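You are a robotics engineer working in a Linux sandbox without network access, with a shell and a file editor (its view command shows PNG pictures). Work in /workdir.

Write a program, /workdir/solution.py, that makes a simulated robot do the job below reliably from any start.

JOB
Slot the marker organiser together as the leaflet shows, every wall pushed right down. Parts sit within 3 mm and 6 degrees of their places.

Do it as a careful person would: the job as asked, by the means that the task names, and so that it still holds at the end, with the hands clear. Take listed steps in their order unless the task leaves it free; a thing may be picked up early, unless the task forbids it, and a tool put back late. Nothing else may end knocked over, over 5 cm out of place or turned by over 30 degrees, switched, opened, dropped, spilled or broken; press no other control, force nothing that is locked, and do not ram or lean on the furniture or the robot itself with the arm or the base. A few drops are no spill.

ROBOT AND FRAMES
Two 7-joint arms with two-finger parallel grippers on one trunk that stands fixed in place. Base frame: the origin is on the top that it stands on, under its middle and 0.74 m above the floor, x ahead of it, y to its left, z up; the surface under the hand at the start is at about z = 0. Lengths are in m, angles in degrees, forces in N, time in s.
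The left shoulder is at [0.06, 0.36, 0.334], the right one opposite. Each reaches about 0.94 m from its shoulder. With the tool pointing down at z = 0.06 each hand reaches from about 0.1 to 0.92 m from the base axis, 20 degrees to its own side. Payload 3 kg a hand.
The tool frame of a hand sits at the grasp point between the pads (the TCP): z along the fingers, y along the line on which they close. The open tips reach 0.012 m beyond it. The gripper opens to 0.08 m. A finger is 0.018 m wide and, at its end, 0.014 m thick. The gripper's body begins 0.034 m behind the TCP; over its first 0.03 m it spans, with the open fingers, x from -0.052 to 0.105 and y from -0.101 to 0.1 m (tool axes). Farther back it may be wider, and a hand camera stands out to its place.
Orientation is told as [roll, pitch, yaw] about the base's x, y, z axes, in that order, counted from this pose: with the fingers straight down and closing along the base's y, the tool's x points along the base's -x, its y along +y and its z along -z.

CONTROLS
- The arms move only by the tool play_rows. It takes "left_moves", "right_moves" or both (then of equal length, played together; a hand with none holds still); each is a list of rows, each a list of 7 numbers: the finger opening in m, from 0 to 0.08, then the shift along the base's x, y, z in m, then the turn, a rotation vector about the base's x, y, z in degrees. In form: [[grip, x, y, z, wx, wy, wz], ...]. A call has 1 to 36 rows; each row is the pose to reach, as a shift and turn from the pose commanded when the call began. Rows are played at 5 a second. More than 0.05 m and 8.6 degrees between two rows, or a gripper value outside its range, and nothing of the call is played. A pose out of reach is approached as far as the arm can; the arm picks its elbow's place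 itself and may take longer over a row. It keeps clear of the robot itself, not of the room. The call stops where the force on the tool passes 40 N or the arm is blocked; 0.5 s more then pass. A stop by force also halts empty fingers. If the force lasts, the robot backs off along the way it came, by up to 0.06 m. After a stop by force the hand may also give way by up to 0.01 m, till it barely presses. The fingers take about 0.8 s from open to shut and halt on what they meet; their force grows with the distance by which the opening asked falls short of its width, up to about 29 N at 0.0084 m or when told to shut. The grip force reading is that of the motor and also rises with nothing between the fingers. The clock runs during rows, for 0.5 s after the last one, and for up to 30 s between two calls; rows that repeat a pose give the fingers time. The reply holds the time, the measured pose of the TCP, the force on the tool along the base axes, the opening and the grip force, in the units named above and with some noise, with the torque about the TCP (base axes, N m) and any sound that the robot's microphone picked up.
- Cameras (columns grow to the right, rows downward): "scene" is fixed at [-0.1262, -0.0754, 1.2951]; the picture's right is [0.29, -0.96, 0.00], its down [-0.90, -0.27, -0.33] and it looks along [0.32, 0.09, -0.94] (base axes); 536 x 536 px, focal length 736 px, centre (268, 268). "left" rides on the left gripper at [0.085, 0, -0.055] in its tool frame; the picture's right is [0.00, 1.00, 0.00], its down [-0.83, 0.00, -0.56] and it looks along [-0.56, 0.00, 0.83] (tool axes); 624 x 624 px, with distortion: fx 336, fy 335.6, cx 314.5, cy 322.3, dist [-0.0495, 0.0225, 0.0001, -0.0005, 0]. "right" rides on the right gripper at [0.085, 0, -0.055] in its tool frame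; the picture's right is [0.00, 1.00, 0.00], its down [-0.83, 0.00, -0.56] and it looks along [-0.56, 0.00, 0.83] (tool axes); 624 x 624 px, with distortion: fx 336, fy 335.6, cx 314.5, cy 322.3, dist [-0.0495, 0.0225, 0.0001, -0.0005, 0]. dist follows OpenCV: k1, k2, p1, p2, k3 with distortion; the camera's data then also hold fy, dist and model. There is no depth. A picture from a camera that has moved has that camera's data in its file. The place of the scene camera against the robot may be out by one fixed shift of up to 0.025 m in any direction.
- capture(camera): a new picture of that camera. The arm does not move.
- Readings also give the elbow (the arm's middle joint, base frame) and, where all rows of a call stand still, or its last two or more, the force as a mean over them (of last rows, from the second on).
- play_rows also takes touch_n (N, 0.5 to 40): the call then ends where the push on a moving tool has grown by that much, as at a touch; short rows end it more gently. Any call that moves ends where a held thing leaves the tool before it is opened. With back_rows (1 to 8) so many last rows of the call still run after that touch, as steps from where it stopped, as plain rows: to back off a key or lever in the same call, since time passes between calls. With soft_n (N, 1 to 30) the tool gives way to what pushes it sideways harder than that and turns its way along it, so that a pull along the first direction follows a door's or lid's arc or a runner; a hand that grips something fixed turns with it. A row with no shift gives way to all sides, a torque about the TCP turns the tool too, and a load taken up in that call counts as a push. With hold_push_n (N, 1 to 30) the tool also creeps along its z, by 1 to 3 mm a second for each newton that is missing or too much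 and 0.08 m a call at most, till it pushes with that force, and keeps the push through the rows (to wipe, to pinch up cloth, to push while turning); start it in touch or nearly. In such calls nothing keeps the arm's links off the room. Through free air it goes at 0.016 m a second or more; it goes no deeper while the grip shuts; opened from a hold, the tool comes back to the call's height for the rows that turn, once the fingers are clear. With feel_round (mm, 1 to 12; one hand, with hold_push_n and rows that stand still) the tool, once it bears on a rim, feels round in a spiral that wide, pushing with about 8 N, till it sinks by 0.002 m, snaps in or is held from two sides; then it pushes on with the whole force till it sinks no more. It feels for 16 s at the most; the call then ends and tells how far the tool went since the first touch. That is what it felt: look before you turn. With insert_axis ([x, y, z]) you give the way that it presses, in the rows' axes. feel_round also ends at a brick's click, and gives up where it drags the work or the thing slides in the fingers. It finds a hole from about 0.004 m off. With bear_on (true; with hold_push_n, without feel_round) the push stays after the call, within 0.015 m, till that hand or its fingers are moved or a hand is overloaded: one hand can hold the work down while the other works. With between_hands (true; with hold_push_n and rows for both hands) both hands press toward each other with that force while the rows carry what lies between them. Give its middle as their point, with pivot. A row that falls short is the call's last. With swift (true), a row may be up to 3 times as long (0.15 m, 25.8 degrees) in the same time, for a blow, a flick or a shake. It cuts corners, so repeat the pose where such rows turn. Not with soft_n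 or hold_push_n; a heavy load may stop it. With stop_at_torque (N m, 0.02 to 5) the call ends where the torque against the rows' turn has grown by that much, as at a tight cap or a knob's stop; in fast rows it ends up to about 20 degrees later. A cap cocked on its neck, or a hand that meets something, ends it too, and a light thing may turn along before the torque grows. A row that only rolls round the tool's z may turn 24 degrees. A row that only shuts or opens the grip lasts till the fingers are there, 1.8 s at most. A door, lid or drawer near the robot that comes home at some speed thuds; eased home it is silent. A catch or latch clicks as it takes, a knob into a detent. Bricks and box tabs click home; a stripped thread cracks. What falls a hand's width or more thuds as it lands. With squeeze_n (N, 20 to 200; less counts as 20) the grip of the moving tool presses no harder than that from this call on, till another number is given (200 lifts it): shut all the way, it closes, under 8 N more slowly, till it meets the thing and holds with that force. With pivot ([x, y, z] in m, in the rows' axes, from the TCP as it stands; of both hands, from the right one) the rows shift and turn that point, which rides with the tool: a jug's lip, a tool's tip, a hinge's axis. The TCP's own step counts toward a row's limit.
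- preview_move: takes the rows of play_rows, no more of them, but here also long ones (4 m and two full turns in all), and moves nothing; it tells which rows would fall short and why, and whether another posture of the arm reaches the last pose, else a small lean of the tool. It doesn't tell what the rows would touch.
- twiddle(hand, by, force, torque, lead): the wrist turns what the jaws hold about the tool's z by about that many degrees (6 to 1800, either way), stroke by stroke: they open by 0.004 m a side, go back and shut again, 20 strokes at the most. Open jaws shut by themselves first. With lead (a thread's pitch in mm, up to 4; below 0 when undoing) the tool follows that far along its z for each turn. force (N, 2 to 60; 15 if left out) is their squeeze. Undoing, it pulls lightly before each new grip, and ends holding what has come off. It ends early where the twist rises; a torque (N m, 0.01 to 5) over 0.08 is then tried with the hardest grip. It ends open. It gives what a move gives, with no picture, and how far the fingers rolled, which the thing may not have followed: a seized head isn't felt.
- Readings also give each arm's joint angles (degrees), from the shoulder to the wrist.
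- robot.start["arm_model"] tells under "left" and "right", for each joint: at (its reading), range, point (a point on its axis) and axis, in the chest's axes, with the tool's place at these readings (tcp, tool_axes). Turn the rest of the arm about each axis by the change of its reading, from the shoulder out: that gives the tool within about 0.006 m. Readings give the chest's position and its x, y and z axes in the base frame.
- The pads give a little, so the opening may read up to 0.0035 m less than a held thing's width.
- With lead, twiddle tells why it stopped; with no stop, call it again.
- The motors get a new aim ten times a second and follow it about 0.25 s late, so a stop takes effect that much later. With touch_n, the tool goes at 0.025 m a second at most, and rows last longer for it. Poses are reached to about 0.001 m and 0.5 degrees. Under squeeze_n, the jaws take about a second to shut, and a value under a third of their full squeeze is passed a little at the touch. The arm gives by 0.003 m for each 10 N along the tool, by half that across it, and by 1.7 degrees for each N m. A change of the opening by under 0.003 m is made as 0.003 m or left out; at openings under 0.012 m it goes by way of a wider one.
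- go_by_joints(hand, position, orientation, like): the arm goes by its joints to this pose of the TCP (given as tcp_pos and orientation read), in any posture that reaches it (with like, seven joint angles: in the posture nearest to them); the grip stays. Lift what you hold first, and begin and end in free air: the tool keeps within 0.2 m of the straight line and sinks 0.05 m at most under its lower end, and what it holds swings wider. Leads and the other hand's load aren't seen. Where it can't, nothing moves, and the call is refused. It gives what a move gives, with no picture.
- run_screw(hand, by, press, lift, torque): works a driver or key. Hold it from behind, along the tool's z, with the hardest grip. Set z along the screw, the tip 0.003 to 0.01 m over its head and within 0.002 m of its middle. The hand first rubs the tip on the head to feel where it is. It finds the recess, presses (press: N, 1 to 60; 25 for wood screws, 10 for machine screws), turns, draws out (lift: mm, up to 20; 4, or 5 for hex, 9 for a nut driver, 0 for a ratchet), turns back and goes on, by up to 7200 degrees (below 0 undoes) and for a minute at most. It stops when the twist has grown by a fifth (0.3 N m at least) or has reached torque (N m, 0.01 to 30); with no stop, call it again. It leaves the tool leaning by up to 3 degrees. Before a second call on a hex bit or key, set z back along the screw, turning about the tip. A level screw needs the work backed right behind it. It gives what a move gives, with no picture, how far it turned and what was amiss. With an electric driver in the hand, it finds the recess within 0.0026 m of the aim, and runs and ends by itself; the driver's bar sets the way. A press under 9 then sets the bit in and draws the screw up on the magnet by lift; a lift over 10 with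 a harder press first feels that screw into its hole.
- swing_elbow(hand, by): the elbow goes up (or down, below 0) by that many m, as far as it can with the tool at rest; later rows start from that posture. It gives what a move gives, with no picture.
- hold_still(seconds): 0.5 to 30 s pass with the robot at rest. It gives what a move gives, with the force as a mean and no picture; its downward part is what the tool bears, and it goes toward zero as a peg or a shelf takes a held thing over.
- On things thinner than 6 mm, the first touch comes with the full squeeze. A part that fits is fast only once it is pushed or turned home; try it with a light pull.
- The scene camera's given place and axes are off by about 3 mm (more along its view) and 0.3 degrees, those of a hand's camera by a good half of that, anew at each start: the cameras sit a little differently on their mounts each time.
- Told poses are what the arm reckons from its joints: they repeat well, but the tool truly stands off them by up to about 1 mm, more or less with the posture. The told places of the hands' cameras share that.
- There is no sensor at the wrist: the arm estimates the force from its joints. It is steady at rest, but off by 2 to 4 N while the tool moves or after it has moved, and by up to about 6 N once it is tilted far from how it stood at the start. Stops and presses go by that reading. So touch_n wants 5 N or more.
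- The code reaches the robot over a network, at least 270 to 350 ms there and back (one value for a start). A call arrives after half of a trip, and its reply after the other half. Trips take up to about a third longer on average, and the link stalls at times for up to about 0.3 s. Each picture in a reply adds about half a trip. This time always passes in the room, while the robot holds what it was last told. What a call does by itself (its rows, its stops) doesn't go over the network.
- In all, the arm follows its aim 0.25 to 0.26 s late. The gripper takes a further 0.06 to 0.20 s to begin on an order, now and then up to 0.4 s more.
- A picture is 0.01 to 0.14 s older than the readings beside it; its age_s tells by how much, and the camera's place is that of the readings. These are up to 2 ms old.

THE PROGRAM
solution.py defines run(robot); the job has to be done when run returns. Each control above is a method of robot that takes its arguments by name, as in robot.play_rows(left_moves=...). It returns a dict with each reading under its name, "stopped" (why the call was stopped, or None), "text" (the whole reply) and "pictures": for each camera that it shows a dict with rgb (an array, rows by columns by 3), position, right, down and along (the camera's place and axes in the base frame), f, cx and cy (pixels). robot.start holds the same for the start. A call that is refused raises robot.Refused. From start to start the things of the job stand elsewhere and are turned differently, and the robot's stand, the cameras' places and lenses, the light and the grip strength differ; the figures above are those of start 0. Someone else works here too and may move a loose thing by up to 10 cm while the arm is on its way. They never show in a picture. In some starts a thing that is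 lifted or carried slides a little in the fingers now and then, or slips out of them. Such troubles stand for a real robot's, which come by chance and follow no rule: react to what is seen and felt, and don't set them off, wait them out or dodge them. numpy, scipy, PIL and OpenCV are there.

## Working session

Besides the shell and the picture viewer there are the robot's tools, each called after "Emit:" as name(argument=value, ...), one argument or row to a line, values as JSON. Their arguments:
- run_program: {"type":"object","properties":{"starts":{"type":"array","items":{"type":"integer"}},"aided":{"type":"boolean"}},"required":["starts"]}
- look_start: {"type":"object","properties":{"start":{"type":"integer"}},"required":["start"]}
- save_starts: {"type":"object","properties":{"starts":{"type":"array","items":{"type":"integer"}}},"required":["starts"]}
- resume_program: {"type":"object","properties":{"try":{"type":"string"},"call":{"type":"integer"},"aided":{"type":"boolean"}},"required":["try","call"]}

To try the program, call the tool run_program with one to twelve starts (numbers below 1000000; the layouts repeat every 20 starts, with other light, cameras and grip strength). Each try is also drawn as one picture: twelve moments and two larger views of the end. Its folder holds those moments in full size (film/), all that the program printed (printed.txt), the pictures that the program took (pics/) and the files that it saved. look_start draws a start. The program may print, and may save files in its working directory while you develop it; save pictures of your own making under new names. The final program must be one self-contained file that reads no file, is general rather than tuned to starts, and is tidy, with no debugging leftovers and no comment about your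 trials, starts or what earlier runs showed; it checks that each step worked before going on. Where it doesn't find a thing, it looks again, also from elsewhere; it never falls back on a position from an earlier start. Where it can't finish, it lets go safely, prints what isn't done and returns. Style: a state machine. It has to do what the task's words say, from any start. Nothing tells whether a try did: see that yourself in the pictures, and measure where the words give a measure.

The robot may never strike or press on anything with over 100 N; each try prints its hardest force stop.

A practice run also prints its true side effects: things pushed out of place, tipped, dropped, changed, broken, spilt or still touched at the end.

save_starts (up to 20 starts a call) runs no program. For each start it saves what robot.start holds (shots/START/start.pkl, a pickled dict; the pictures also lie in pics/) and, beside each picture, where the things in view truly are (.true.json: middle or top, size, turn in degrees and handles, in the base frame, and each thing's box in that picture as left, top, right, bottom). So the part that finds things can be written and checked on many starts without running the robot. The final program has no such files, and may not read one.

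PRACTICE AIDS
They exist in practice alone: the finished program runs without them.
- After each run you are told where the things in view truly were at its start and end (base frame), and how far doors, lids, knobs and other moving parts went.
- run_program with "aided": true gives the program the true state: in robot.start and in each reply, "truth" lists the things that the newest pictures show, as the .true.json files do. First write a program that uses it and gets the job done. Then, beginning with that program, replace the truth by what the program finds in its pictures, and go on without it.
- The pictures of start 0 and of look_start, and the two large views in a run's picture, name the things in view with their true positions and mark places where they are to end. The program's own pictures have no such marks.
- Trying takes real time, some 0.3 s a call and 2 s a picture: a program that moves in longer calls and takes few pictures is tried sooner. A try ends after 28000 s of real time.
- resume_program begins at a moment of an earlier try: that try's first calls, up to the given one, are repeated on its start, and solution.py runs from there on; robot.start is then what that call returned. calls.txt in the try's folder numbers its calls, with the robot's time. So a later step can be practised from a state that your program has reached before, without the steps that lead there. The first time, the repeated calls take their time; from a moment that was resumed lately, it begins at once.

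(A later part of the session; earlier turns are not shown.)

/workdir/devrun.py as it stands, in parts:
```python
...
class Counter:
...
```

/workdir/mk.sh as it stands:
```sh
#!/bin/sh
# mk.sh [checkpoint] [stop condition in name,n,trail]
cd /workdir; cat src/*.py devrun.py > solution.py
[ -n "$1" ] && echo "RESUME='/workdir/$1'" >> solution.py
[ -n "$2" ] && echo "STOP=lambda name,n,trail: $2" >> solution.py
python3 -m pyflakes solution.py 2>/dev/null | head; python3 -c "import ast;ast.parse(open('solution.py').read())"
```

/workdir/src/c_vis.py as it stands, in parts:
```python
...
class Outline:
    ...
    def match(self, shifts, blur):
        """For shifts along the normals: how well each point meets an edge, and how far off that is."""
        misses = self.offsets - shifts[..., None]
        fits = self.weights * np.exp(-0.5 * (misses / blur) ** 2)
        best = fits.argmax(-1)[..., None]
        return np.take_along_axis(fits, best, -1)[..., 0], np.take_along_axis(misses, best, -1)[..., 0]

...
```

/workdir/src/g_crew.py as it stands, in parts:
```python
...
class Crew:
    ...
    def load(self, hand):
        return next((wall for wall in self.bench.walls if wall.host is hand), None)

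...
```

View /workdir/runs/047_start109/film.png

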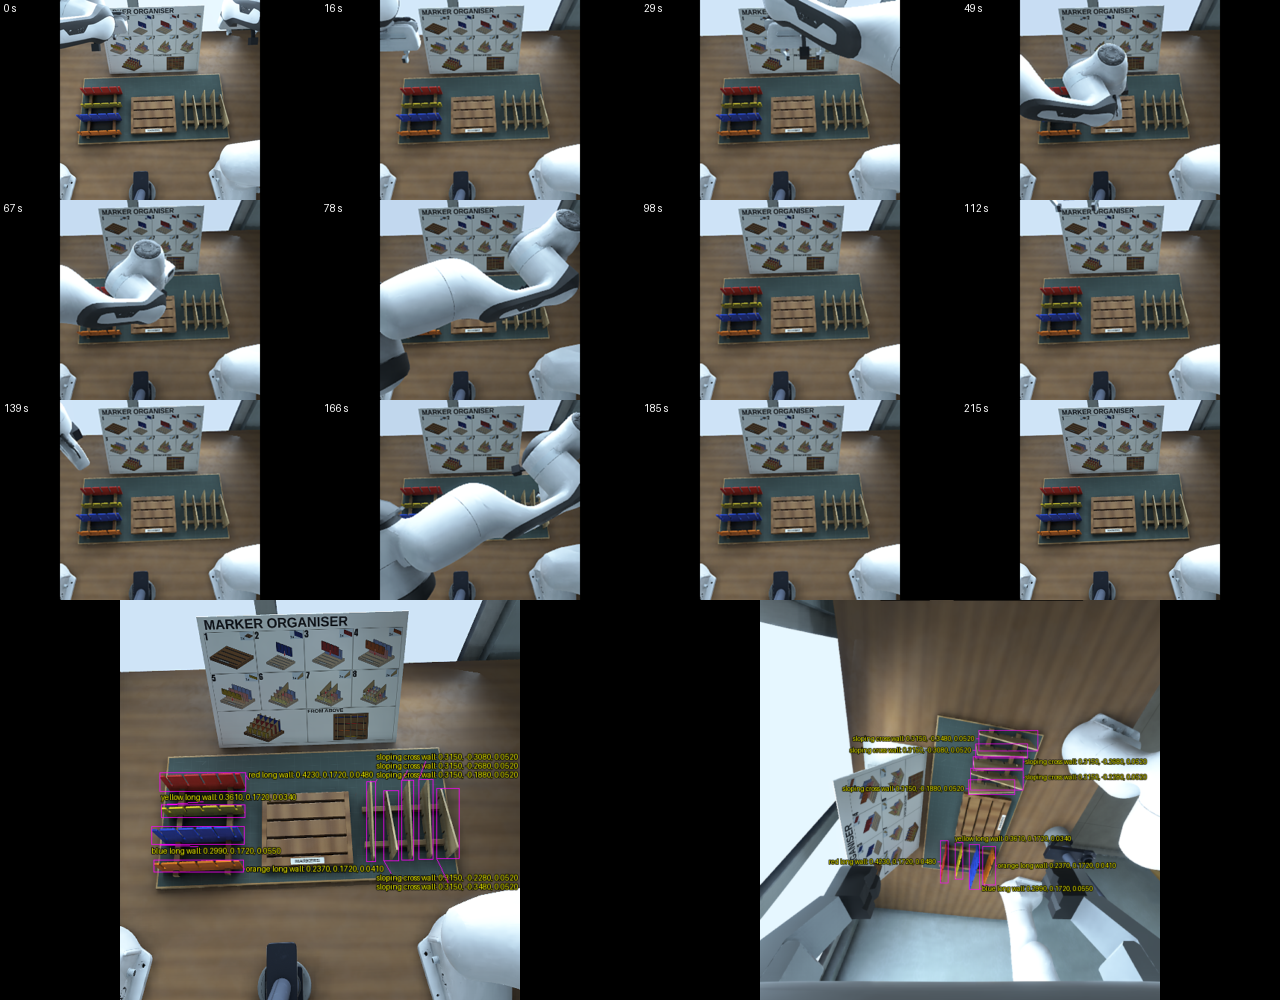

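```bash
cd /workdir; cat runs/047_start109/calls.txt | head -60 | tr '\n' ';'; ls runs/047_start109/pics | head -30; ls runs | grep -E 'start(9|29|49|3|23|43|103)$' | tr '\n' ' '; head -50 runs/043_start49/log.txt | cut -c1-220
```

```text
1 2.3 s play_rows;2 4.7 s play_rows;3 6.3 s swing_elbow;4 8.8 s play_rows;5 11.3 s play_rows;6 13.8 s play_rows;7 16.4 s play_rows;8 16.8 s capture;9 19.5 s play_rows;10 22.0 s play_rows;11 23.6 s swing_elbow;12 26.3 s play_rows;13 28.9 s play_rows;14 29.2 s capture;15 31.8 s play_rows;16 34.3 s play_rows;17 41.1 s play_rows;18 42.4 s swing_elbow;19 45.2 s play_rows;20 45.6 s capture;21 49.0 s play_rows;22 52.3 s play_rows;23 53.5 s swing_elbow;24 56.5 s play_rows;25 58.8 s swing_elbow;26 59.2 s capture;27 61.7 s play_rows;28 63.8 s play_rows;29 64.3 s capture;30 66.8 s play_rows;31 69.1 s play_rows;32 69.5 s capture;33 72.2 s play_rows;34 73.7 s swing_elbow;35 74.1 s capture;36 76.9 s play_rows;37 78.5 s swing_elbow;38 80.7 s play_rows;39 82.4 s swing_elbow;40 82.7 s capture;41 86.0 s play_rows;42 87.6 s swing_elbow;43 92.2 s play_rows;44 95.8 s play_rows;45 98.1 s play_rows;46 101.5 s play_rows;47 102.7 s play_rows;48 104.6 s swing_elbow;49 105.8 s play_rows;50 108.3 s play_rows;51 109.8 s swing_elbow;52 112.2 s play_rows;53 112.6 s capture;54 115.2 s play_rows;55 116.5 s swing_elbow;56 119.0 s play_rows;57 120.8 s swing_elbow;58 123.5 s play_rows;59 126.2 s play_rows;60 126.6 s capture;000_left.json
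000_left.png
000_right.json
000_right.png
000_scene.json
000_scene.png
011_left.json
011_left.png
019_right.json
019_right.png
027_left.json
027_left.png
035_left.json
035_left.png
039_left.json
039_left.png
043_left.json
043_left.png
047_left.json
047_left.png
053_left.json
053_left.png
071_left.json
071_left.png
080_right.json
080_right.png
087_left.json
087_left.png
092_left.json
092_left.png
012_start3 012_start9 014_start3 014_start9 015_start3 016_start3 017_start3 018_start3 019_start3 020_start3 021_start3 022_start3 023_start3 024_start3 025_start3 026_start29 027_start43 028_start43 029_start43 030_start43 031_start43 032_start43 033_start43 034_start43 038_start23 040_start23 043_start49 046_start103 == survey 0
1 l 8 t=2.4 [0.547, 0.283, 0.4723] [0.0, 0.0, -46.4] F [-0.6, -0.9, -1.5] M [0.07, -0.09, -0.02] w 0.08 [9, -12, 0, 112, 0, 81, -38]  
2 l 7 t=4.6 [0.4495, 0.42, 0.5797] [0.1, -0.1, -100.5] F [-0.6, -1.6, -1.1] M [0.27, -0.03, 0.04] w 0.08 [11, -27, -14, 108, -6, 98, -103]  
3 r 8 t=7.0 [0.4883, -0.357, 0.4571] [-0.2, -0.2, 38.6] F [0.2, 0.8, -0.7] M [-0.11, -0.13, 0.09] w 0.08 [5, -24, -4, 125, -2, 79, -37]  
4 r 8 t=9.4 [0.4504, -0.4199, 0.5802] [-0.1, 0.0, 100.2] F [0.2, -0.3, -0.7] M [0.02, -0.03, 0.03] w 0.08 [14, -27, -16, 108, -7, 98, -101]  
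5 r swing_elbow t=10.4 [0.4505, -0.4199, 0.5799] [-0.1, 0.0, 99.9] F [0.1, -0.5, -0.8] M [0.02, -0.06, 0.02] w 0.08 [14, -27, -16, 108, -7, 98, -101]  
6 l 8 t=12.9 [0.415, 0.3046, 0.4799] [-9.3, 8.0, -50.7] F [-0.7, 0.5, -0.6] M [0.09, 0.01, 0.15] w 0.08 [5, -28, 2, 123, 2, 97, -43]  
7 l 8 t=15.2 [0.3803, 0.1897, 0.3795] [0.2, 25.2, -0.1] F [-0.9, 0.4, -0.4] M [0.21, -0.18, 0.14] w 0.08 [2, -20, 18, 130, 14, 94, 16]  
8 cap left
9 l 8 t=18.1 [0.4148, 0.3061, 0.4803] [-10.1, 7.8, -50.9] F [-0.3, -1.9, 0.0] M [0.31, -0.03, -0.07] w 0.08 [6, -27, 1, 122, 2, 98, -43]  
10 l 8 t=20.5 [0.4501, 0.4202, 0.5806] [0.0, -0.2, -100.3] F [-0.7, -0.1, 0.0] M [-0.06, -0.06, -0.03] w 0.08 [12, -27, -15, 108, -6, 98, -102]  
11 r 8 t=22.9 [0.4149, -0.2549, 0.4797] [9.8, 8.3, 50.4] F [-0.6, -1.9, 1.5] M [0.15, -0.23, 0.06] w 0.08 [10, -26, 4, 121, 4, 97, -36]  
12 r 8 t=25.3 [0.3794, -0.0895, 0.3798] [-0.1, 24.9, -0.1] F [0.0, -0.2, 0.3] M [0.16, -0.22, -0.04] w 0.08 [10, -12, 22, 122, 17, 91, 28]  
13 cap right
14 r 8 t=28.3 [0.4147, -0.256, 0.4804] [9.7, 8.0, 50.8] F [0.1, -0.6, 0.0] M [0.06, -0.15, -0.01] w 0.08 [10, -26, 3, 121, 4, 97, -37]  
15 r 8 t=30.7 [0.4499, -0.4209, 0.5802] [0.3, 0.2, 100.4] F [0.6, -0.3, -0.1] M [-0.04, 0.06, 0.01] w 0.08 [15, -27, -16, 108, -8, 98, -102]  
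16 r swing_elbow t=31.8 [0.4498, -0.4207, 0.5802] [0.3, 0.3, 100.2] F [0.4, -0.1, -0.1] M [-0.06, 0.02, 0.02] w 0.08 [15, -27, -16, 108, -8, 98, -101]  
17 l 9 t=40.2 [0.3911, 0.1842, 0.3905] [-1.6, 0.9, -49.9] F [1.2, -1.0, 0.2] M [0.31, 0.24, -0.07] w 0.08 [11, -33, 14, 141, 9, 73, -30]  
18 l 9 t=42.8 [0.3317, -0.0523, 0.2012] [-0.1, 2.7, -0.1] F [-0.3, -0.5, 0.0] M [-0.09, 0.19, 0.05] w 0.08 [7, 4, 49, 136, -1, 42, 57]  
19 cap left
20 l 12 t=46.5 [0.3167, -0.0526, 0.2008] [0.6, 1.1, -82.7] F [-0.7, 1.0, -0.3] M [0.06, 0.0, 0.1] w 0.08 [6, 2, 52, 138, -4, 41, -22]  
21 l 12 t=49.7 [0.3017, -0.053, 0.2007] [-1.7, 4.6, -172.8] F [-0.5, -1.1, 0.1] M [0.16, -0.05, 0.03] w 0.08 [8, 0, 53, 140, -7, 40, -106]  
22 l 11 t=52.7 [0.2879, -0.0526, 0.2007] [-8.0, -0.3, 112.4] F [-0.3, 0.7, -1.2] M [0.02, 0.02, 0.05] w 0.08 [11, -2, 52, 142, -10, 39, -177]  
23 cap left
24 l 7 t=55.4 [0.3071, -0.0528, 0.2012] [-1.0, -1.3, 149.4] F [0.4, -0.2, 0.4] M [-0.03, 0.1, -0.06] w 0.08 [10, 1, 49, 139, -2, 42, -150]  
25 l 6 t=57.4 [0.3236, -0.0526, 0.2015] [-0.2, -7.0, -179.7] F [-1.2, 0.0, -0.4] M [0.04, -0.14, 0.02] w 0.08 [4, 5, 52, 135, 3, 46, -126]  
26 cap left
27 l 8 t=60.3 [0.3176, -0.0553, 0.2022] [-1.6, -2.9, -131.3] F [-0.5, -0.4, 0.9] M [0.08, 0.03, -0.13] w 0.08 [8, 2, 50, 138, 2, 41, -76]  
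28 l 7 t=62.5 [0.3122, -0.0574, 0.2027] [0.1, -2.0, -89.9] F [0.2, 0.2, -0.2] M [-0.05, 0.28, 0.12] w 0.08 [10, 1, 49, 140, 1, 38, -32]  
29 cap left
30 l 8 t=65.5 [0.3329, -0.2713, 0.2887] [0.0, 8.0, -90.2] F [-0.9, 0.1, -0.7] M [0.3, -0.04, -0.06] w 0.08 [39, 39, 41, 77, -26, 82, -10]  
31 l swing_elbow t=67.2 [0.3327, -0.2714, 0.2884] [-0.1, 8.0, -90.2] F [0.1, 0.9, -0.3] M [0.02, 0.2, -0.04] w 0.08 [58, 33, 13, 78, -10, 78, -18]  
32 cap left
33 l 8 t=70.0 [0.331, -0.2608, 0.2889] [1.9, 3.9, -41.6] F [0.8, -0.6, -1.3] M [0.1, -0.06, 0.11] w 0.08 [60, 28, 8, 85, -4, 72, 27]  
34 l 7 t=72.2 [0.3298, -0.2521, 0.2893] [0.3, 2.9, 0.2] F [-0.1, -0.4, -1.0] M [0.07, 0.17, -0.04] w 0.08 [63, 24, 3, 91, 1, 66, 66]  
35 cap left
36 l 11 t=75.8 [0.3933, 0.1024, 0.4429] [-1.2, 1.1, -52.8] F [0.0, 0.6, -0.9] M [-0.08, 0.07, 0.02] w 0.08 [51, -25, -11, 127, -4, 79, -11]  
37 l 10 t=78.6 [0.4498, 0.4208, 0.5809] [-0.1, -0.2, -100.2] F [-1.0, -0.6, -1.2] M [0.07, -0.1, 0.05] w 0.08 [53, -38, -38, 107, -23, 104, -85]  
38 l swing_elbow t=80.3 [0.4505, 0.4202, 0.58] [-0.2, -0.1, -100.2] F [-0.3, -1.0, -0.3] M [0.31, 0.04, 0.04] w 0.08 [24, -28, -22, 108, -10, 99, -98]  
39 r 8 t=82.8 [0.3913, -0.2371, 0.3908] [0.9, 1.3, 49.9] F [-0.2, -0.6, 0.1] M [0.03, -0.09, 0.15] w 0.08 [10, -37, 8, 144, 5, 74, -34]  
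40 r 8 t=85.2 [0.3328, -0.0526, 0.201] [-0.1, 3.1, 0.0] F [-0.7, -2.4, 1.2] M [0.13, -0.24, 0.16] w 0.08 [6, -13, 43, 151, 17, 42, 35]  
41 r swing_elbow t=86.3 [0.333, -0.0526, 0.2012] [0.0, 3.0, 0.1] F [-0.7, -2.4, 1.3] M [0.14, -0.24, 0.18] w 0.08 [6, -13, 43, 151, 17, 42, 35]  
42 cap right
43 r 12 t=90.0 [0.3176, -0.0523, 0.2007] [-0.6, 0.9, 82.7] F [0.4, -0.1, 1.3] M [-0.04, -0.04, 0.05] w 0.08 [20, -14, 32, 154, 10, 39, -40]  
44 r 12 t=93.2 [0.3004, -0.0521, 0.2011] [1.8, 4.0, 172.5] F [0.3, -0.4, 0.1] M [-0.08, 0.02, 0.09] w 0.08 [34, -15, 20, 157, 1, 37, -120]  
45 r 11 t=96.2 [0.287, -0.0527, 0.2007] [7.7, -0.8, -112.6] F [1.1, -1.6, 0.9] M [0.18, 0.12, 0.11] w 0.08 [43, -16, 13, 158, -7, 37, -186]  
46 cap right
47 r 7 t=98.8 [0.3063, -0.0521, 0.2015] [1.3, -1.2, -149.5] F [0.1, -1.2, 1.7] M [0.01, -0.23, 0.14] w 0.08 [40, -13, 12, 155, 3, 40, -161]  
48 r 6 t=100.8 [0.3232, -0.0519, 0.2019] [0.0, -6.8, 180.0] F [-0.3, -2.2, -0.1] M [0.14, -0.11, -0.01] w 0.08 [36, -10, 12, 150, 10, 44, -140]  
49 cap right
```

```bash
cd /workdir; cp solution.py final_046.py; ./mk.sh "" "trail.count('[')>=1 or name=='choose'"; tail -2 solution.py
```

```text
    print(trail)
STOP=lambda name,n,trail: trail.count('[')>=1 or name=='choose'
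```

Emit:
run_program(
  starts=[109],
  aided=true,
)

```text
start 109: the program ran to its end; ended at 132 s after 65 calls; force stops 0; side effects: none; picture: runs/048_start109/film.png
truly, at the start (base frame, m): yellow long wall middle [0.361, 0.172, 0.034], turned -90.0 degrees; orange long wall middle [0.237, 0.172, 0.041], turned -90.0 degrees; red long wall middle [0.423, 0.172, 0.048], turned -90.0 degrees; blue long wall middle [0.299, 0.172, 0.055], turned -90.0 degrees; sloping cross wall middle [0.315, -0.188, 0.052], turned 0.0 degrees; sloping cross wall middle [0.315, -0.228, 0.052], turned -180.0 degrees; sloping cross wall middle [0.315, -0.268, 0.052], turned 0.0 degrees; sloping cross wall middle [0.315, -0.308, 0.052], turned 0.0 degrees; sloping cross wall middle [0.315, -0.348, 0.052], turned -180.0 degrees; organiser leaflet middle [0.627, -0.059, 0.133], turned -90.0 degrees; organiser work board middle [0.355, -0.05, 0.012], turned -90.0 degrees; grooved organiser base middle [0.315, -0.05, 0.019], turned -90.0 degrees
truly, at the end (base frame, m): yellow long wall middle [0.361, 0.172, 0.034], turned -90.0 degrees; orange long wall middle [0.237, 0.172, 0.041], turned -90.0 degrees; red long wall middle [0.423, 0.172, 0.048], turned -90.0 degrees; blue long wall middle [0.299, 0.172, 0.055], turned -90.0 degrees; sloping cross wall middle [0.315, -0.188, 0.052], turned 0.0 degrees; sloping cross wall middle [0.315, -0.228, 0.052], turned -180.0 degrees; sloping cross wall middle [0.315, -0.268, 0.052], turned 0.0 degrees; sloping cross wall middle [0.315, -0.308, 0.052], turned 0.0 degrees; sloping cross wall middle [0.315, -0.348, 0.052], turned -180.0 degrees
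```

```bash
cd /workdir; sed -n 18,48p runs/048_start109/log.txt | cut -c1-200 | sed -E 's/ F \[[^]]*\] M \[[^]]*\]//'; cat runs/048_start109/calls.txt | head -48 | tail -32| tr '\n' ';'; python3 - <<'E'
import json,glob
for r in ('047_start109','048_start109'):
    print(r)
    for f in sorted(glob.glob(f'/workdir/runs/{r}/pics/0[0-6]*_left.json'))[:9]:
        j=json.load(open(f)); print(f[-13:],[round(x,3) for x in j['position']],[round(x,2) for x in j['along']])
import pickle
s=pickle.load(open(sorted(glob.glob('/workdir/shots/*/start.pkl'))[0],'rb'))
for k,v in s['arm_model']['left'].items(): print(k,v)
E
```

```text
17 l 9 t=41.5 [0.3928, 0.1849, 0.3896] [-1.2, 1.0, -49.8] w 0.08 [-4, -36, 26, 140, 16, 75, -37]  
18 l swing_elbow t=42.7 [0.3937, 0.1849, 0.3901] [-1.3, 0.9, -49.9] w 0.08 [2, -34, 21, 140, 13, 74, -34]  
19 l 9 t=45.3 [0.3356, -0.0511, 0.1996] [-0.1, 2.8, 0.3] w 0.08 [-4, 6, 59, 136, -4, 42, 59]  
20 cap left
21 l 12 t=49.2 [0.3207, -0.0513, 0.1995] [0.6, 1.0, -82.6] w 0.08 [-13, 5, 71, 138, -8, 41, -19]  
22 l 12 t=52.5 [0.3047, -0.0515, 0.1993] [-1.9, 4.5, -173.1] w 0.08 [-28, 11, 88, 140, -23, 42, -96]  
23 l swing_elbow t=53.7 [0.305, -0.0511, 0.1992] [-1.9, 4.5, -172.8] w 0.08 [-28, 4, 88, 140, -13, 40, -103]  
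24 l 11 t=56.8 [0.2906, -0.0513, 0.1993] [-8.0, -0.4, 112.3] w 0.08 [-29, 22, 92, 140, -41, 49, -155]  
25 l swing_elbow t=58.2 [0.2907, -0.0513, 0.1993] [-8.0, -0.4, 112.4] w 0.08 [-32, 11, 94, 141, -28, 43, -164]  
26 cap left
27 l 7 t=61.1 [0.3103, -0.0518, 0.1998] [-0.9, -1.1, 149.2] w 0.08 [-25, 9, 84, 138, -14, 43, -142]  
28 l swing_elbow t=62.3 [0.3106, -0.0514, 0.1999] [-0.9, -1.1, 149.1] w 0.08 [-25, 9, 84, 138, -14, 43, -142]  
29 l 6 t=64.4 [0.3265, -0.0512, 0.2002] [-0.1, -6.6, 180.0] w 0.08 [-18, 11, 74, 135, -8, 46, -119]  
30 l swing_elbow t=66.2 [0.3264, -0.0512, 0.2004] [-0.1, -6.6, 179.9] w 0.08 [9, 4, 46, 135, 3, 45, -127]  
31 cap left
32 l 8 t=69.2 [0.3207, -0.0542, 0.201] [-1.5, -3.0, -131.5] w 0.08 [13, 2, 44, 138, 2, 41, -76]  
33 l 7 t=71.5 [0.3164, -0.0562, 0.2014] [0.2, -2.4, -90.2] w 0.08 [15, 1, 44, 140, 1, 37, -33]  
34 cap left
35 l 8 t=74.4 [0.3361, -0.2714, 0.2882] [-0.1, 8.2, -90.0] w 0.08 [41, 38, 38, 76, -25, 82, -11]  
36 l swing_elbow t=75.7 [0.3362, -0.271, 0.2883] [-0.1, 8.1, -90.0] w 0.08 [45, 36, 31, 76, -20, 80, -13]  
37 cap left
38 l 8 t=78.8 [0.3339, -0.2608, 0.2893] [1.9, 3.7, -41.1] w 0.08 [47, 30, 25, 85, -13, 72, 32]  
39 l 7 t=81.0 [0.3318, -0.2526, 0.2897] [0.1, 3.0, 0.0] w 0.08 [49, 25, 20, 91, -6, 66, 70]  
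40 cap left
41 l 11 t=84.7 [0.3941, 0.1018, 0.4429] [-1.0, 0.8, -52.7] w 0.08 [31, -24, 5, 127, 3, 78, -18]  
42 l 10 t=87.5 [0.4501, 0.4204, 0.5802] [0.0, 0.1, -99.9] w 0.08 [32, -30, -27, 108, -14, 100, -95]  
43 l swing_elbow t=88.9 [0.4504, 0.4207, 0.5799] [0.0, 0.1, -99.8] w 0.08 [21, -28, -21, 108, -10, 99, -98]  
44 r 8 t=91.5 [0.3933, -0.2357, 0.3893] [1.2, 1.0, 50.0] w 0.08 [6, -37, 12, 144, 8, 74, -37]  
45 r 8 t=94.0 [0.3363, -0.0512, 0.1997] [-0.1, 3.0, 0.1] w 0.08 [0, -14, 49, 150, 18, 42, 34]  
46 r swing_elbow t=95.8 [0.3363, -0.0514, 0.1995] [-0.1, 3.0, 0.1] w 0.08 [34, -10, 14, 151, 7, 41, 42]  
47 cap right
17 41.5 s play_rows;18 42.7 s swing_elbow;19 45.3 s play_rows;20 45.6 s capture;21 49.2 s play_rows;22 52.5 s play_rows;23 53.7 s swing_elbow;24 56.8 s play_rows;25 58.2 s swing_elbow;26 58.6 s capture;27 61.1 s play_rows;28 62.3 s swing_elbow;29 64.4 s play_rows;30 66.2 s swing_elbow;31 66.5 s capture;32 69.2 s play_rows;33 71.5 s play_rows;34 71.8 s capture;35 74.4 s play_rows;36 75.7 s swing_elbow;37 76.1 s capture;38 78.8 s play_rows;39 81.0 s play_rows;40 81.3 s capture;41 84.7 s play_rows;42 87.5 s play_rows;43 88.9 s swing_elbow;44 91.5 s play_rows;45 94.0 s play_rows;46 95.8 s swing_elbow;47 96.2 s capture;48 99.7 s play_rows;047_start109
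000_left.json [0.458, 0.126, 0.321] [0.56, -0.0, -0.83]
011_left.json [0.326, 0.19, 0.466] [0.16, 0.0, -0.99]
027_left.json [0.254, -0.051, 0.258] [0.52, 0.0, -0.85]
035_left.json [0.315, -0.133, 0.252] [-0.11, 0.57, -0.81]
039_left.json [0.417, -0.051, 0.244] [-0.66, -0.0, -0.76]
043_left.json [0.317, 0.032, 0.252] [-0.0, -0.59, -0.81]
047_left.json [0.335, -0.194, 0.354] [0.0, -0.44, -0.9]
053_left.json [0.251, -0.251, 0.349] [0.52, -0.0, -0.86]
048_start109
000_left.json [0.458, 0.126, 0.321] [0.56, -0.0, -0.83]
011_left.json [0.326, 0.19, 0.466] [0.16, 0.0, -0.99]
027_left.json [0.253, -0.051, 0.258] [0.52, -0.0, -0.85]
035_left.json [0.316, -0.132, 0.253] [-0.11, 0.57, -0.82]
041_left.json [0.417, -0.051, 0.245] [-0.65, 0.0, -0.76]
045_left.json [0.317, 0.032, 0.252] [0.0, -0.6, -0.8]
049_left.json [0.336, -0.194, 0.354] [-0.0, -0.44, -0.9]
053_left.json [0.25, -0.252, 0.349] [0.52, -0.0, -0.85]
at [3.67, 2.21, 1.48, 118.26, -0.07, 59.52, 5.2]
range [[-164.0, 164.0], [-99.0, 99.0], [-164.0, 164.0], [6.0, 174.0], [-164.0, 164.0], [-33.0, 179.0], [-209.0, 119.0]]
point [[0.06, 0.36, 0.0], [0.06, 0.36, 0.0], [0.0722, 0.3592, 0.3158], [0.1543, 0.3518, 0.3126], [0.5256, 0.3182, 0.189], [0.5256, 0.3182, 0.189], [0.6132, 0.3103, 0.082]]
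axis [[0.0, 0.0, -1.0], [0.064, 0.9979, 0.0], [-0.0385, 0.0025, -0.9993], [0.0898, 0.996, -0.001], [-0.8584, 0.0779, 0.5071], [0.0904, 0.9959, 0.0], [-0.0001, 0.0, 1.0]]
slides [False, False, False, False, False, False, False]
tcp [0.6132, 0.3103, -0.018]
tool_axes [[-1.0, -0.0002, -0.0001], [-0.0002, 1.0, 0.0], [0.0001, 0.0, -1.0]]
```

```bash
cd /workdir; cat > solution.py <<'E'
import numpy as np
def run(robot):
    r=robot.start
    for k in ('left_tcp_pos','left_orientation','left_joint angles','left_elbow','stopped'): print(k,r.get(k))
    print(r['text'][:400])
E
```

```text
(no output)
```

Emit:
resume_program(
  try="runs/047_start109",
  call=34,
)

```text
start 109: the program ran to its end; ended at 74 s after 0 calls; force stops 0; side effects: none; picture: runs/049_start109/film.png
truly, at the start (base frame, m): yellow long wall middle [0.361, 0.172, 0.034], turned -90.0 degrees; orange long wall middle [0.237, 0.172, 0.041], turned -90.0 degrees; red long wall middle [0.423, 0.172, 0.048], turned -90.0 degrees; blue long wall middle [0.299, 0.172, 0.055], turned -90.0 degrees; sloping cross wall middle [0.315, -0.188, 0.052], turned 0.0 degrees; sloping cross wall middle [0.315, -0.228, 0.052], turned -180.0 degrees; sloping cross wall middle [0.315, -0.268, 0.052], turned 0.0 degrees; sloping cross wall middle [0.315, -0.308, 0.052], turned 0.0 degrees; sloping cross wall middle [0.315, -0.348, 0.052], turned -180.0 degrees; organiser leaflet middle [0.627, -0.059, 0.133], turned -90.0 degrees; organiser work board middle [0.355, -0.05, 0.012], turned -90.0 degrees; grooved organiser base middle [0.315, -0.05, 0.019], turned -90.0 degrees
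truly, at the end (base frame, m): yellow long wall middle [0.361, 0.172, 0.034], turned -90.0 degrees; orange long wall middle [0.237, 0.172, 0.041], turned -90.0 degrees; red long wall middle [0.423, 0.172, 0.048], turned -90.0 degrees; blue long wall middle [0.299, 0.172, 0.055], turned -90.0 degrees; sloping cross wall middle [0.315, -0.188, 0.052], turned 0.0 degrees; sloping cross wall middle [0.315, -0.228, 0.052], turned -180.0 degrees; sloping cross wall middle [0.315, -0.268, 0.052], turned 0.0 degrees; sloping cross wall middle [0.315, -0.308, 0.052], turned 0.0 degrees; sloping cross wall middle [0.315, -0.348, 0.052], turned -180.0 degrees; grooved organiser base middle [0.315, -0.05, 0.019], turned -90.0 degrees; organiser work board middle [0.355, -0.05, 0.012], turned -90.0 degrees; organiser leaflet middle [0.627, -0.059, 0.133], turned -90.0 degrees
left_tcp_pos [0.3358, -0.2713, 0.2888]
left_orientation [0.1, 7.9, -89.9]
left_joint angles [-88.8, -36.4, 146.7, 77.2, 15.5, 78.8, -31.9]
left_elbow [0.1, 0.1158, 0.5471]
stopped None
clock: 73.7
left_tcp_pos: [0.3358, -0.2713, 0.2888]
left_orientation: [0.1, 7.9, -89.9]
left_force: [-2.1, 0.4, 0.7]
left_moment: [-0.07, -0.26, -0.05]
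left_gripper_width: 0.08
left_grasp_force: 0.0
left_joint angles: [-88.8, -36.4, 146.7, 77.2, 15.5, 78.8, -31.9]
left_elbow: [0.1, 0.1158, 0.5471]
left hand out of reach, approached as far as the arm can: row 1
right_tcp_pos: [0.4504, -0.4199, 0.58
```

Emit:
resume_program(
  try="runs/047_start109",
  call=39,
)

```text
start 109: the program ran to its end; ended at 83 s after 0 calls; force stops 0; side effects: none; picture: runs/050_start109/film.png
truly, at the start (base frame, m): yellow long wall middle [0.361, 0.172, 0.034], turned -90.0 degrees; orange long wall middle [0.237, 0.172, 0.041], turned -90.0 degrees; red long wall middle [0.423, 0.172, 0.048], turned -90.0 degrees; blue long wall middle [0.299, 0.172, 0.055], turned -90.0 degrees; sloping cross wall middle [0.315, -0.188, 0.052], turned 0.0 degrees; sloping cross wall middle [0.315, -0.228, 0.052], turned -180.0 degrees; sloping cross wall middle [0.315, -0.268, 0.052], turned 0.0 degrees; sloping cross wall middle [0.315, -0.308, 0.052], turned 0.0 degrees; sloping cross wall middle [0.315, -0.348, 0.052], turned -180.0 degrees; organiser leaflet middle [0.627, -0.059, 0.133], turned -90.0 degrees; organiser work board middle [0.355, -0.05, 0.012], turned -90.0 degrees; grooved organiser base middle [0.315, -0.05, 0.019], turned -90.0 degrees
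truly, at the end (base frame, m): yellow long wall middle [0.361, 0.172, 0.034], turned -90.0 degrees; orange long wall middle [0.237, 0.172, 0.041], turned -90.0 degrees; red long wall middle [0.423, 0.172, 0.048], turned -90.0 degrees; blue long wall middle [0.299, 0.172, 0.055], turned -90.0 degrees; sloping cross wall middle [0.315, -0.188, 0.052], turned 0.0 degrees; sloping cross wall middle [0.315, -0.228, 0.052], turned -180.0 degrees; sloping cross wall middle [0.315, -0.268, 0.052], turned 0.0 degrees; sloping cross wall middle [0.315, -0.308, 0.052], turned 0.0 degrees; sloping cross wall middle [0.315, -0.348, 0.052], turned -180.0 degrees; grooved organiser base middle [0.315, -0.05, 0.019], turned -90.0 degrees; organiser work board middle [0.355, -0.05, 0.012], turned -90.0 degrees; organiser leaflet middle [0.627, -0.059, 0.133], turned -90.0 degrees
left_tcp_pos [0.3325, -0.252, 0.2894]
left_orientation [-0.1, 3.2, -0.2]
left_joint angles [-98.5, -25.4, 160.4, 91.1, 12.2, 66.7, 58.4]
left_elbow [0.118, 0.1608, 0.5861]
stopped None
clock: 82.4
left_tcp_pos: [0.3325, -0.252, 0.2894]
left_orientation: [-0.1, 3.2, -0.2]
left_force: [0.4, 0.0, -0.4]
left_moment: [-0.1, -0.12, -0.16]
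left_gripper_width: 0.08
left_grasp_force: 0.0
left_joint angles: [-98.5, -25.4, 160.4, 91.1, 12.2, 66.7, 58.4]
left_elbow: [0.118, 0.1608, 0.5861]
left hand out of reach, approached as far as the arm can: row 1
right_tcp_pos: [0.4505, -0.4198, 0.580
```

Emit:
resume_program(
  try="runs/047_start109",
  call=42,
)

```text
start 109: the program ran to its end; ended at 88 s after 0 calls; force stops 0; side effects: none; picture: runs/051_start109/film.png
truly, at the start (base frame, m): yellow long wall middle [0.361, 0.172, 0.034], turned -90.0 degrees; orange long wall middle [0.237, 0.172, 0.041], turned -90.0 degrees; red long wall middle [0.423, 0.172, 0.048], turned -90.0 degrees; blue long wall middle [0.299, 0.172, 0.055], turned -90.0 degrees; sloping cross wall middle [0.315, -0.188, 0.052], turned 0.0 degrees; sloping cross wall middle [0.315, -0.228, 0.052], turned -180.0 degrees; sloping cross wall middle [0.315, -0.268, 0.052], turned 0.0 degrees; sloping cross wall middle [0.315, -0.308, 0.052], turned 0.0 degrees; sloping cross wall middle [0.315, -0.348, 0.052], turned -180.0 degrees; organiser leaflet middle [0.627, -0.059, 0.133], turned -90.0 degrees; organiser work board middle [0.355, -0.05, 0.012], turned -90.0 degrees; grooved organiser base middle [0.315, -0.05, 0.019], turned -90.0 degrees
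truly, at the end (base frame, m): yellow long wall middle [0.361, 0.172, 0.034], turned -90.0 degrees; orange long wall middle [0.237, 0.172, 0.041], turned -90.0 degrees; red long wall middle [0.423, 0.172, 0.048], turned -90.0 degrees; blue long wall middle [0.299, 0.172, 0.055], turned -90.0 degrees; sloping cross wall middle [0.315, -0.188, 0.052], turned 0.0 degrees; sloping cross wall middle [0.315, -0.228, 0.052], turned -180.0 degrees; sloping cross wall middle [0.315, -0.268, 0.052], turned 0.0 degrees; sloping cross wall middle [0.315, -0.308, 0.052], turned 0.0 degrees; sloping cross wall middle [0.315, -0.348, 0.052], turned -180.0 degrees
left_tcp_pos [0.3942, 0.1018, 0.4424]
left_orientation [-1.2, 0.8, -52.6]
left_joint angles [-102.9, 29.5, 147.8, 126.6, -14.4, 80.2, -1.5]
left_elbow [0.082, 0.4618, 0.6431]
stopped None
clock: 87.6
left_tcp_pos: [0.3942, 0.1018, 0.4424]
left_orientation: [-1.2, 0.8, -52.6]
left_force: [0.3, -2.0, -1.4]
left_moment: [0.04, 0.1, -0.11]
left_gripper_width: 0.08
left_grasp_force: 0.0
left_joint angles: [-102.9, 29.5, 147.8, 126.6, -14.4, 80.2, -1.5]
left_elbow: [0.082, 0.4618, 0.6431]
left hand out of reach, approached as far as the arm can: row 1
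right_tcp_pos: [0.4504, -0.4204, 0.5
```

Emit:
resume_program(
  try="runs/047_start109",
  call=43,
)

```text
start 109: the program ran to its end; ended at 92 s after 0 calls; force stops 0; side effects: none; picture: runs/052_start109/film.png
truly, at the start (base frame, m): yellow long wall middle [0.361, 0.172, 0.034], turned -90.0 degrees; orange long wall middle [0.237, 0.172, 0.041], turned -90.0 degrees; red long wall middle [0.423, 0.172, 0.048], turned -90.0 degrees; blue long wall middle [0.299, 0.172, 0.055], turned -90.0 degrees; sloping cross wall middle [0.315, -0.188, 0.052], turned 0.0 degrees; sloping cross wall middle [0.315, -0.228, 0.052], turned -180.0 degrees; sloping cross wall middle [0.315, -0.268, 0.052], turned 0.0 degrees; sloping cross wall middle [0.315, -0.308, 0.052], turned 0.0 degrees; sloping cross wall middle [0.315, -0.348, 0.052], turned -180.0 degrees; organiser leaflet middle [0.627, -0.059, 0.133], turned -90.0 degrees; organiser work board middle [0.355, -0.05, 0.012], turned -90.0 degrees; grooved organiser base middle [0.315, -0.05, 0.019], turned -90.0 degrees
truly, at the end (base frame, m): yellow long wall middle [0.361, 0.172, 0.034], turned -90.0 degrees; orange long wall middle [0.237, 0.172, 0.041], turned -90.0 degrees; red long wall middle [0.423, 0.172, 0.048], turned -90.0 degrees; blue long wall middle [0.299, 0.172, 0.055], turned -90.0 degrees; sloping cross wall middle [0.315, -0.188, 0.052], turned 0.0 degrees; sloping cross wall middle [0.315, -0.228, 0.052], turned -180.0 degrees; sloping cross wall middle [0.315, -0.268, 0.052], turned 0.0 degrees; sloping cross wall middle [0.315, -0.308, 0.052], turned 0.0 degrees; sloping cross wall middle [0.315, -0.348, 0.052], turned -180.0 degrees
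left_tcp_pos [0.4307, 0.3101, 0.5327]
left_orientation [-0.7, -0.6, -83.7]
left_joint angles [-106.8, 48.0, 140.5, 117.6, -27.9, 101.5, -45.4]
left_elbow [0.055, 0.5588, 0.5931]
stopped stopped in row 8 (left hand): the arm was blocked (forearm on something outside); the commanded pose is now the measured one
clock: 92.2
left_tcp_pos: [0.4307, 0.3101, 0.5327]
left_orientation: [-0.7, -0.6, -83.7]
left_force: [0.0, -0.7, -0.4]
left_moment: [0.2, -0.02, -0.07]
left_gripper_width: 0.08
left_grasp_force: 0.0
left_joint angles: [-106.8, 48.0, 140.5, 117.6, -27.9, 101.5, -45.4]
left_elbow: [0.055, 0.5588, 0.5931]
right_tcp_pos: [0.4505, -0.42, 0.5803]
right_orientation: [0.2, 0.0, 100.3]
right_force: [0.2, -
```

```bash
cd /workdir; cp final_046.py solution.py; cat > my/j3.py <<'E'
import glob,re,collections,numpy as np,sys
H=collections.Counter(); runs=0
for f in sorted(sum((glob.glob(f'runs/{p}*/log.txt') for p in sys.argv[1:]),[])):
    st='';ep=[];n=0;cur={}
    for l in open(f):
        if l.startswith('=='): st=l.split()[1]
        m=re.match(r'(\d+) ([lr]) (\S+) t=\S+ (\[.*?\]) (\[.*?\]) F.* w \S+ (\[.*?\])',l)
        if m:
            j=eval(m[6]); n+=1; H[min(abs(j[2])//10*10,160)]+=1
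            if abs(j[2])>70:
                if m[2] not in cur: cur[m[2]]=[m[1],m[2],st,0,None]; ep.append(cur[m[2]])
                c=cur[m[2]]; c[3]+=1
                if c[4] is None or abs(j[2])>abs(c[4][2]): c[4]=j[:3]
            else: cur.pop(m[2],None)
    if n>100: print(f[5:-8],n,' | '.join(f'{c[0]}{c[1]} {c[2]} x{c[3]} {c[4]}' for c in ep))
print(sorted(H.items()))
E
python3 my/j3.py 038 039 04 | cut -c1-330
```

```text
038_start23 746 
038_start24 715 
038_start41 148 
038_start47 686 355r hand_over x8 [-134, 45, 158]
040_start23 594 
041_start10 586 
041_start14 765 
041_start16 503 311r press x1 [-19, -4, 75]
041_start19 506 
042_start14 127 
043_start15 828 
043_start32 144 
043_start33 767 842l press x9 [-54, -16, 116]
043_start49 683 
044_start32 132 217r drag x4 [-20, 61, 95]
[(0, 1968), (10, 2699), (20, 2018), (30, 840), (40, 370), (50, 103), (60, 26), (70, 9), (80, 6), (90, 5), (110, 6), (140, 1), (150, 4)]
```

```bash
cd /workdir; F='s/ F \[[^]]*\] M \[[^]]*\]//'; grep -E -B12 -A26 '^355 r' runs/038_start47/log.txt | grep -vE 'cap|cpu|measure' | sed -E "$F" | cut -c1-170; echo; grep -E -B6 -A30 '^842 l' runs/043_start33/log.txt | grep -vE 'cap|cpu|measure'| sed -E "$F" | cut -c1-170;  echo; grep -E -B5 -A16 '^311 r' runs/041_start16/log.txt | grep -vE 'cap|cpu|measure'| sed -E "$F" | cut -c1-170; grep -h go_by_joints runs/0[34]*/log.txt | sed -E "$F" | cut -c1-170 | tail
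```

```text
347 r 8 t=771.8 [0.3632, 0.0871, 0.2449] [-2.9, 0.5, 90.3] w 0.061 [32, 5, 25, 127, -6, 48, -29]  
348 r 8 t=774.3 [0.3254, 0.3088, 0.0988] [-4.3, 0.0, 85.5] w 0.061 [54, 48, 20, 84, -24, 50, -3]  
349 r swing_elbow t=775.7 [0.3261, 0.3086, 0.0989] [-4.3, 0.0, 85.5] w 0.061 [62, 46, 8, 85, -13, 48, -8]  
351 r 2 t=777.6 [0.3286, 0.3074, 0.0598] [-4.9, 0.3, 85.5] w 0.061 [63, 50, 7, 84, -15, 46, -8]  
352 r 4 t=779.7 [0.3318, 0.3074, 0.0302] [-4.9, 0.3, 85.5] w 0.061 [63, 54, 7, 82, -15, 44, -8]  
353 r 1 t=781.7 [0.3318, 0.3074, 0.0303] [-5.0, 0.3, 85.5] w 0.0479 [63, 54, 7, 82, -15, 44, -8]  
== bring 353
== hand_over 353
354 r 12 t=785.8 [0.3374, 0.2237, 0.1607] [-13.0, -10.2, 123.6] w 0.0479 [43, 26, 21, 118, -16, 22, -47]  
355 r 12 t=789.2 [0.3462, 0.0918, 0.2405] [-40.9, 6.2, 177.9] w 0.0479 [-34, 22, 82, 150, -25, -8, -113]  
356 r swing_elbow t=792.2 [0.3468, 0.0915, 0.2404] [-40.9, 6.3, 177.9] w 0.0479 [-32, 4, 94, 140, 87, 8, -202]  
358 l 10 t=796.4 [0.4403, 0.3214, 0.4591] [-20.2, -18.3, -51.9] w 0.0142 [5, -29, -10, 130, 21, 86, -61]  
359 l 10 t=799.2 [0.4297, 0.2232, 0.3378] [-54.1, 0.6, -11.0] w 0.0142 [6, -21, -8, 146, 52, 77, -34]  
361 l 4 t=801.7 [0.4204, 0.1753, 0.3014] [-54.9, 0.4, -11.2] w 0.0142 [10, -18, -4, 150, 59, 70, -37]  
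363 l 3 t=803.9 [0.4118, 0.1362, 0.273] [-54.9, 0.4, -11.2] w 0.0142 [14, -15, 0, 152, 66, 64, -40]  
364 l 2 t=806.0 [0.4079, 0.1121, 0.2555] [-54.5, 0.3, -11.2] w 0.0142 [16, -12, 2, 152, 70, 60, -41]  
365 l 1 t=807.3 [0.4078, 0.112, 0.2557] [-54.4, 0.3, -11.2] w 0.0032 [16, -12, 2, 152, 70, 60, -41]  
366 r 1 t=808.6 [0.3464, 0.0917, 0.2402] [-40.8, 6.2, 177.9] w 0.0608 [-31, 4, 94, 140, 87, 8, -202]  
367 r 6 t=810.6 [0.3357, 0.0268, 0.3147] [-40.8, 6.3, 177.9] w 0.0608 [-95, 25, 150, 157, 36, 9, -160]  
368 r 9 t=814.1 [0.3928, -0.1959, 0.4477] [-18.2, -10.3, 141.7] w 0.0608 [-122, 49, 150, 144, -8, 67, -103]  
369 r swing_elbow t=815.6 [0.3928, -0.1958, 0.4476] [-18.2, -10.3, 141.7] w 0.0608 [-134, 45, 158, 144, 1, 66, -112]  
370 r 9 t=819.0 [0.4504, -0.42, 0.5806] [-0.4, -0.1, 100.1] w 0.0608 [-132, 36, 144, 107, -21, 102, -87]  
371 r swing_elbow t=820.6 [0.4501, -0.4195, 0.5805] [-0.4, -0.1, 100.1] w 0.0608 [-149, 30, 154, 108, -13, 99, -95]  
372 r go_by_joints t=826.4 [0.4499, -0.4192, 0.58] [-0.4, 0.1, 100.0] w 0.0608 [-6, -26, -2, 108, -1, 97, -108]  
== bring 372
373 l 11 t=829.5 [0.3273, 0.0649, 0.2182] [-15.8, -12.2, -51.0] w 0.0032 [23, -19, 23, 158, 43, 37, -42]  
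374 l 10 t=832.4 [0.2553, 0.0223, 0.1844] [0.2, 10.9, -90.0] w 0.0032 [18, -11, 45, 150, 3, 47, -31]  
376 l 5 t=835.3 [0.2535, 0.0215, 0.1006] [0.1, 11.4, -89.9] w 0.0032 [15, 8, 44, 151, -20, 35, -12]  
== insert 376

838 r 6 t=1631.9 [0.4508, -0.4191, 0.5806] [0.3, 0.1, 99.8] w 0.08 [7, -26, -11, 108, -5, 98, -103]  
839 preview ['left'] every row is in reach
== press 839
840 l 9 t=1635.6 [0.3804, 0.2008, 0.3749] [9.3, 1.2, -95.2] w 0.0705 [3, -45, 22, 152, 14, 63, -81]  
841 l swing_elbow t=1637.0 [0.3805, 0.2007, 0.3754] [9.2, 1.1, -95.4] w 0.0705 [8, -44, 18, 152, 10, 62, -77]  
842 l 9 t=1639.7 [0.3116, -0.0191, 0.1707] [18.9, 0.3, -90.5] w 0.0705 [-23, -13, 84, 152, -11, 21, -19]  
843 l swing_elbow t=1641.1 [0.3121, -0.0189, 0.1708] [18.7, 0.3, -90.5] w 0.0705 [-18, -6, 76, 151, -26, 23, -8]  
844 preview ['right'] every row is in reach
845 r 7 t=1643.9 [0.393, -0.2933, 0.3936] [0.0, -22.0, 100.1] w 0.08 [12, -39, -10, 146, 16, 75, -100]  
846 r 6 t=1645.9 [0.3457, -0.1888, 0.2379] [-0.1, -40.2, 100.2] w 0.08 [27, -31, -12, 167, 47, 49, -118]  
849 l 3 t=1651.8 [0.3116, -0.0201, 0.1253] [18.7, 0.3, -90.5] w 0.0705 [-54, -15, 115, 152, -14, 14, -15]  
850 l 10 t=1654.7 [0.311, -0.0199, 0.1219] [19.4, -0.1, -90.5] w 0.0705 [-54, -16, 116, 152, -13, 12, -14]  
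851 l 10 t=1657.6 [0.3113, -0.0202, 0.1216] [19.4, -0.4, -90.7] w 0.0708 [-55, -16, 116, 152, -13, 12, -15]  
852 l 10 t=1660.5 [0.3115, -0.0205, 0.1215] [19.4, -0.1, -90.8] w 0.0708 [-55, -16, 116, 152, -13, 12, -15]  
853 l 10 t=1663.4 [0.3115, -0.0206, 0.1214] [19.4, -0.2, -90.6] w 0.0708 [-55, -16, 116, 152, -13, 12, -15]  
854 l 1 t=1664.5 [0.3112, -0.0175, 0.1228] [18.3, 0.1, -90.5] w 0.0705 [-55, -15, 116, 152, -13, 13, -16]  
855 l 3 t=1666.0 [0.3117, -0.0176, 0.1728] [18.0, 0.0, -90.5] w 0.0705 [-15, -8, 74, 152, -21, 23, -12]  
== choose 857
858 l 9 t=1672.2 [0.3797, 0.2016, 0.3768] [9.1, 0.6, -95.3] w 0.0705 [14, -43, 12, 152, 6, 62, -74]  
859 l swing_elbow t=1673.4 [0.38, 0.2018, 0.3766] [9.2, 0.9, -95.1] w 0.0705 [14, -43, 13, 152, 5, 62, -74]  
860 l 9 t=1676.2 [0.4494, 0.4205, 0.58] [0.4, -0.1, -99.9] w 0.0705 [6, -27, -11, 108, -5, 97, -104]  
861 r 7 t=1678.5 [0.4026, -0.315, 0.4251] [-0.2, -18.3, 99.9] w 0.08 [11, -38, -10, 141, 12, 79, -100]  
862 r 6 t=1680.6 [0.4501, -0.4194, 0.5807] [0.0, 0.1, 99.9] w 0.08 [8, -26, -12, 108, -5, 98, -103]  
863 preview ['left'] every row is in reach
== pick 863 left cross wall [0.0,0.0,55.7,0.0,0.0,0.0]
864 l 9 t=1684.7 [0.3837, 0.1997, 0.3868] [0.5, 0.0, -50.2] w 0.0139 [4, -38, 19, 144, 12, 72, -35]  
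865 l swing_elbow t=1686.1 [0.3838, 0.1996, 0.3867] [0.5, 0.1, -50.2] w 0.0139 [14, -36, 11, 144, 6, 71, -30]  
866 l 9 t=1688.9 [0.3174, -0.0206, 0.1736] [0.6, -0.2, -0.7] w 0.0139 [8, 1, 48, 145, -2, 35, 57]  

306 r 10 t=566.6 [0.3125, -0.0005, 0.1071] [-18.7, -0.1, 89.5] w 0.0696 [-9, 17, 61, 148, -72, 31, 26]  
307 r 10 t=569.4 [0.3124, 0.0005, 0.1032] [-19.1, -0.1, 89.4] w 0.0699 [-8, 18, 60, 148, -74, 31, 28]  
308 r 10 t=572.2 [0.3124, 0.0004, 0.1029] [-19.4, -0.1, 89.5] w 0.0702 [-7, 18, 59, 148, -75, 31, 28]  
309 r 10 t=575.0 [0.3124, 0.0005, 0.1029] [-19.4, 0.0, 89.5] w 0.0702 [-7, 18, 59, 148, -75, 31, 28]  
310 r 1 t=576.0 [0.3127, -0.0011, 0.104] [-18.6, 0.2, 89.8] w 0.0699 [-8, 18, 60, 148, -73, 31, 26]  
311 r 3 t=577.5 [0.3128, -0.0009, 0.1541] [-18.1, 0.2, 89.9] w 0.0696 [-19, -4, 75, 153, -33, 21, -3]  
== choose 313
314 r 9 t=583.3 [0.3809, -0.2101, 0.3675] [-9.2, 0.7, 94.7] w 0.0696 [15, -43, 11, 154, 4, 60, -73]  
315 r 9 t=585.9 [0.4501, -0.42, 0.5798] [-0.2, 0.0, 99.6] w 0.0696 [9, -27, -12, 108, -6, 98, -103]  
316 l 7 t=588.1 [0.4018, 0.3058, 0.4249] [-0.1, -18.2, -99.9] w 0.0801 [12, -38, -10, 141, 12, 79, -98]  
317 l 6 t=590.1 [0.4496, 0.4196, 0.58] [0.0, 0.0, -100.0] w 0.0801 [8, -27, -12, 108, -5, 98, -103]  
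318 preview ['left'] every row is in reach
== pick 318 left blue [18.0,0.0,80.0,0.0,0.0,180.0]
319 l 9 t=594.5 [0.4077, 0.2053, 0.3612] [1.3, -0.1, -95.0] w 0.0135 [15, -32, 8, 146, 5, 65, -75]  
320 l 8 t=597.0 [0.3709, 0.0172, 0.1709] [2.0, -0.2, -90.4] w 0.0135 [20, 1, 28, 145, -3, 32, -40]  
148 l go_by_joints t=376.2 [0.4501, 0.4198, 0.5796] [0.4, 0.1, -100.1] F [0.9, 0.1, 0.2] w 0.0795 [-6, -26, -2, 109, -1, 97, -108]  
174 r go_by_joints t=450.8 [0.4499, -0.4198, 0.5797] [-0.1, -0.1, 100.1] F [1.2, 0.5, -0.2] w 0.08 [-6, -26, -2, 108, -1, 98, -108]  
214 l go_by_joints t=571.4 [0.4498, 0.4203, 0.58] [0.1, -0.2, -100.0] F [1.0, 0.5, -0.3] w 0.0795 [-5, -26, -3, 108, -1, 98, -108]  
224 r go_by_joints t=597.5 [0.4491, -0.42, 0.579] [-0.1, 0.0, 100.0] F [0.5, -0.6, -1.2] w 0.08 [-7, -26, -1, 108, 0, 97, -108]  
257 r go_by_joints t=695.6 [0.4504, -0.4206, 0.5794] [0.2, 0.2, 100.1] F [1.0, -0.3, 0.5] w 0.08 [-6, -26, -2, 108, -1, 98, -108]  
22 l go_by_joints t=65.8 [0.4499, 0.4202, 0.5807] [-0.4, 0.0, -100.4] F [-0.1, 2.6, 0.4] w 0.08 [-6, -26, -2, 108, -1, 98, -108]  
36 r go_by_joints t=101.6 [0.4498, -0.4193, 0.5802] [0.2, 0.3, 100.3] F [0.0, 1.0, 0.7] w 0.08 [-6, -26, -2, 108, -1, 98, -108]  
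161 r go_by_joints t=341.5 [0.449, -0.4204, 0.5803] [-0.1, -0.2, 100.1] F [0.1, 1.0, -0.7] w 0.0134 [-7, -26, -1, 108, 0, 98, -108]  
827 r go_by_joints t=1607.0 [0.4502, -0.4192, 0.5797] [0.1, 0.2, 99.5] w 0.0699 [-6, -26, -2, 108, -1, 98, -107]  
372 r go_by_joints t=826.4 [0.4499, -0.4192, 0.58] [-0.4, 0.1, 100.0] w 0.0608 [-6, -26, -2, 108, -1, 97, -108]  
```

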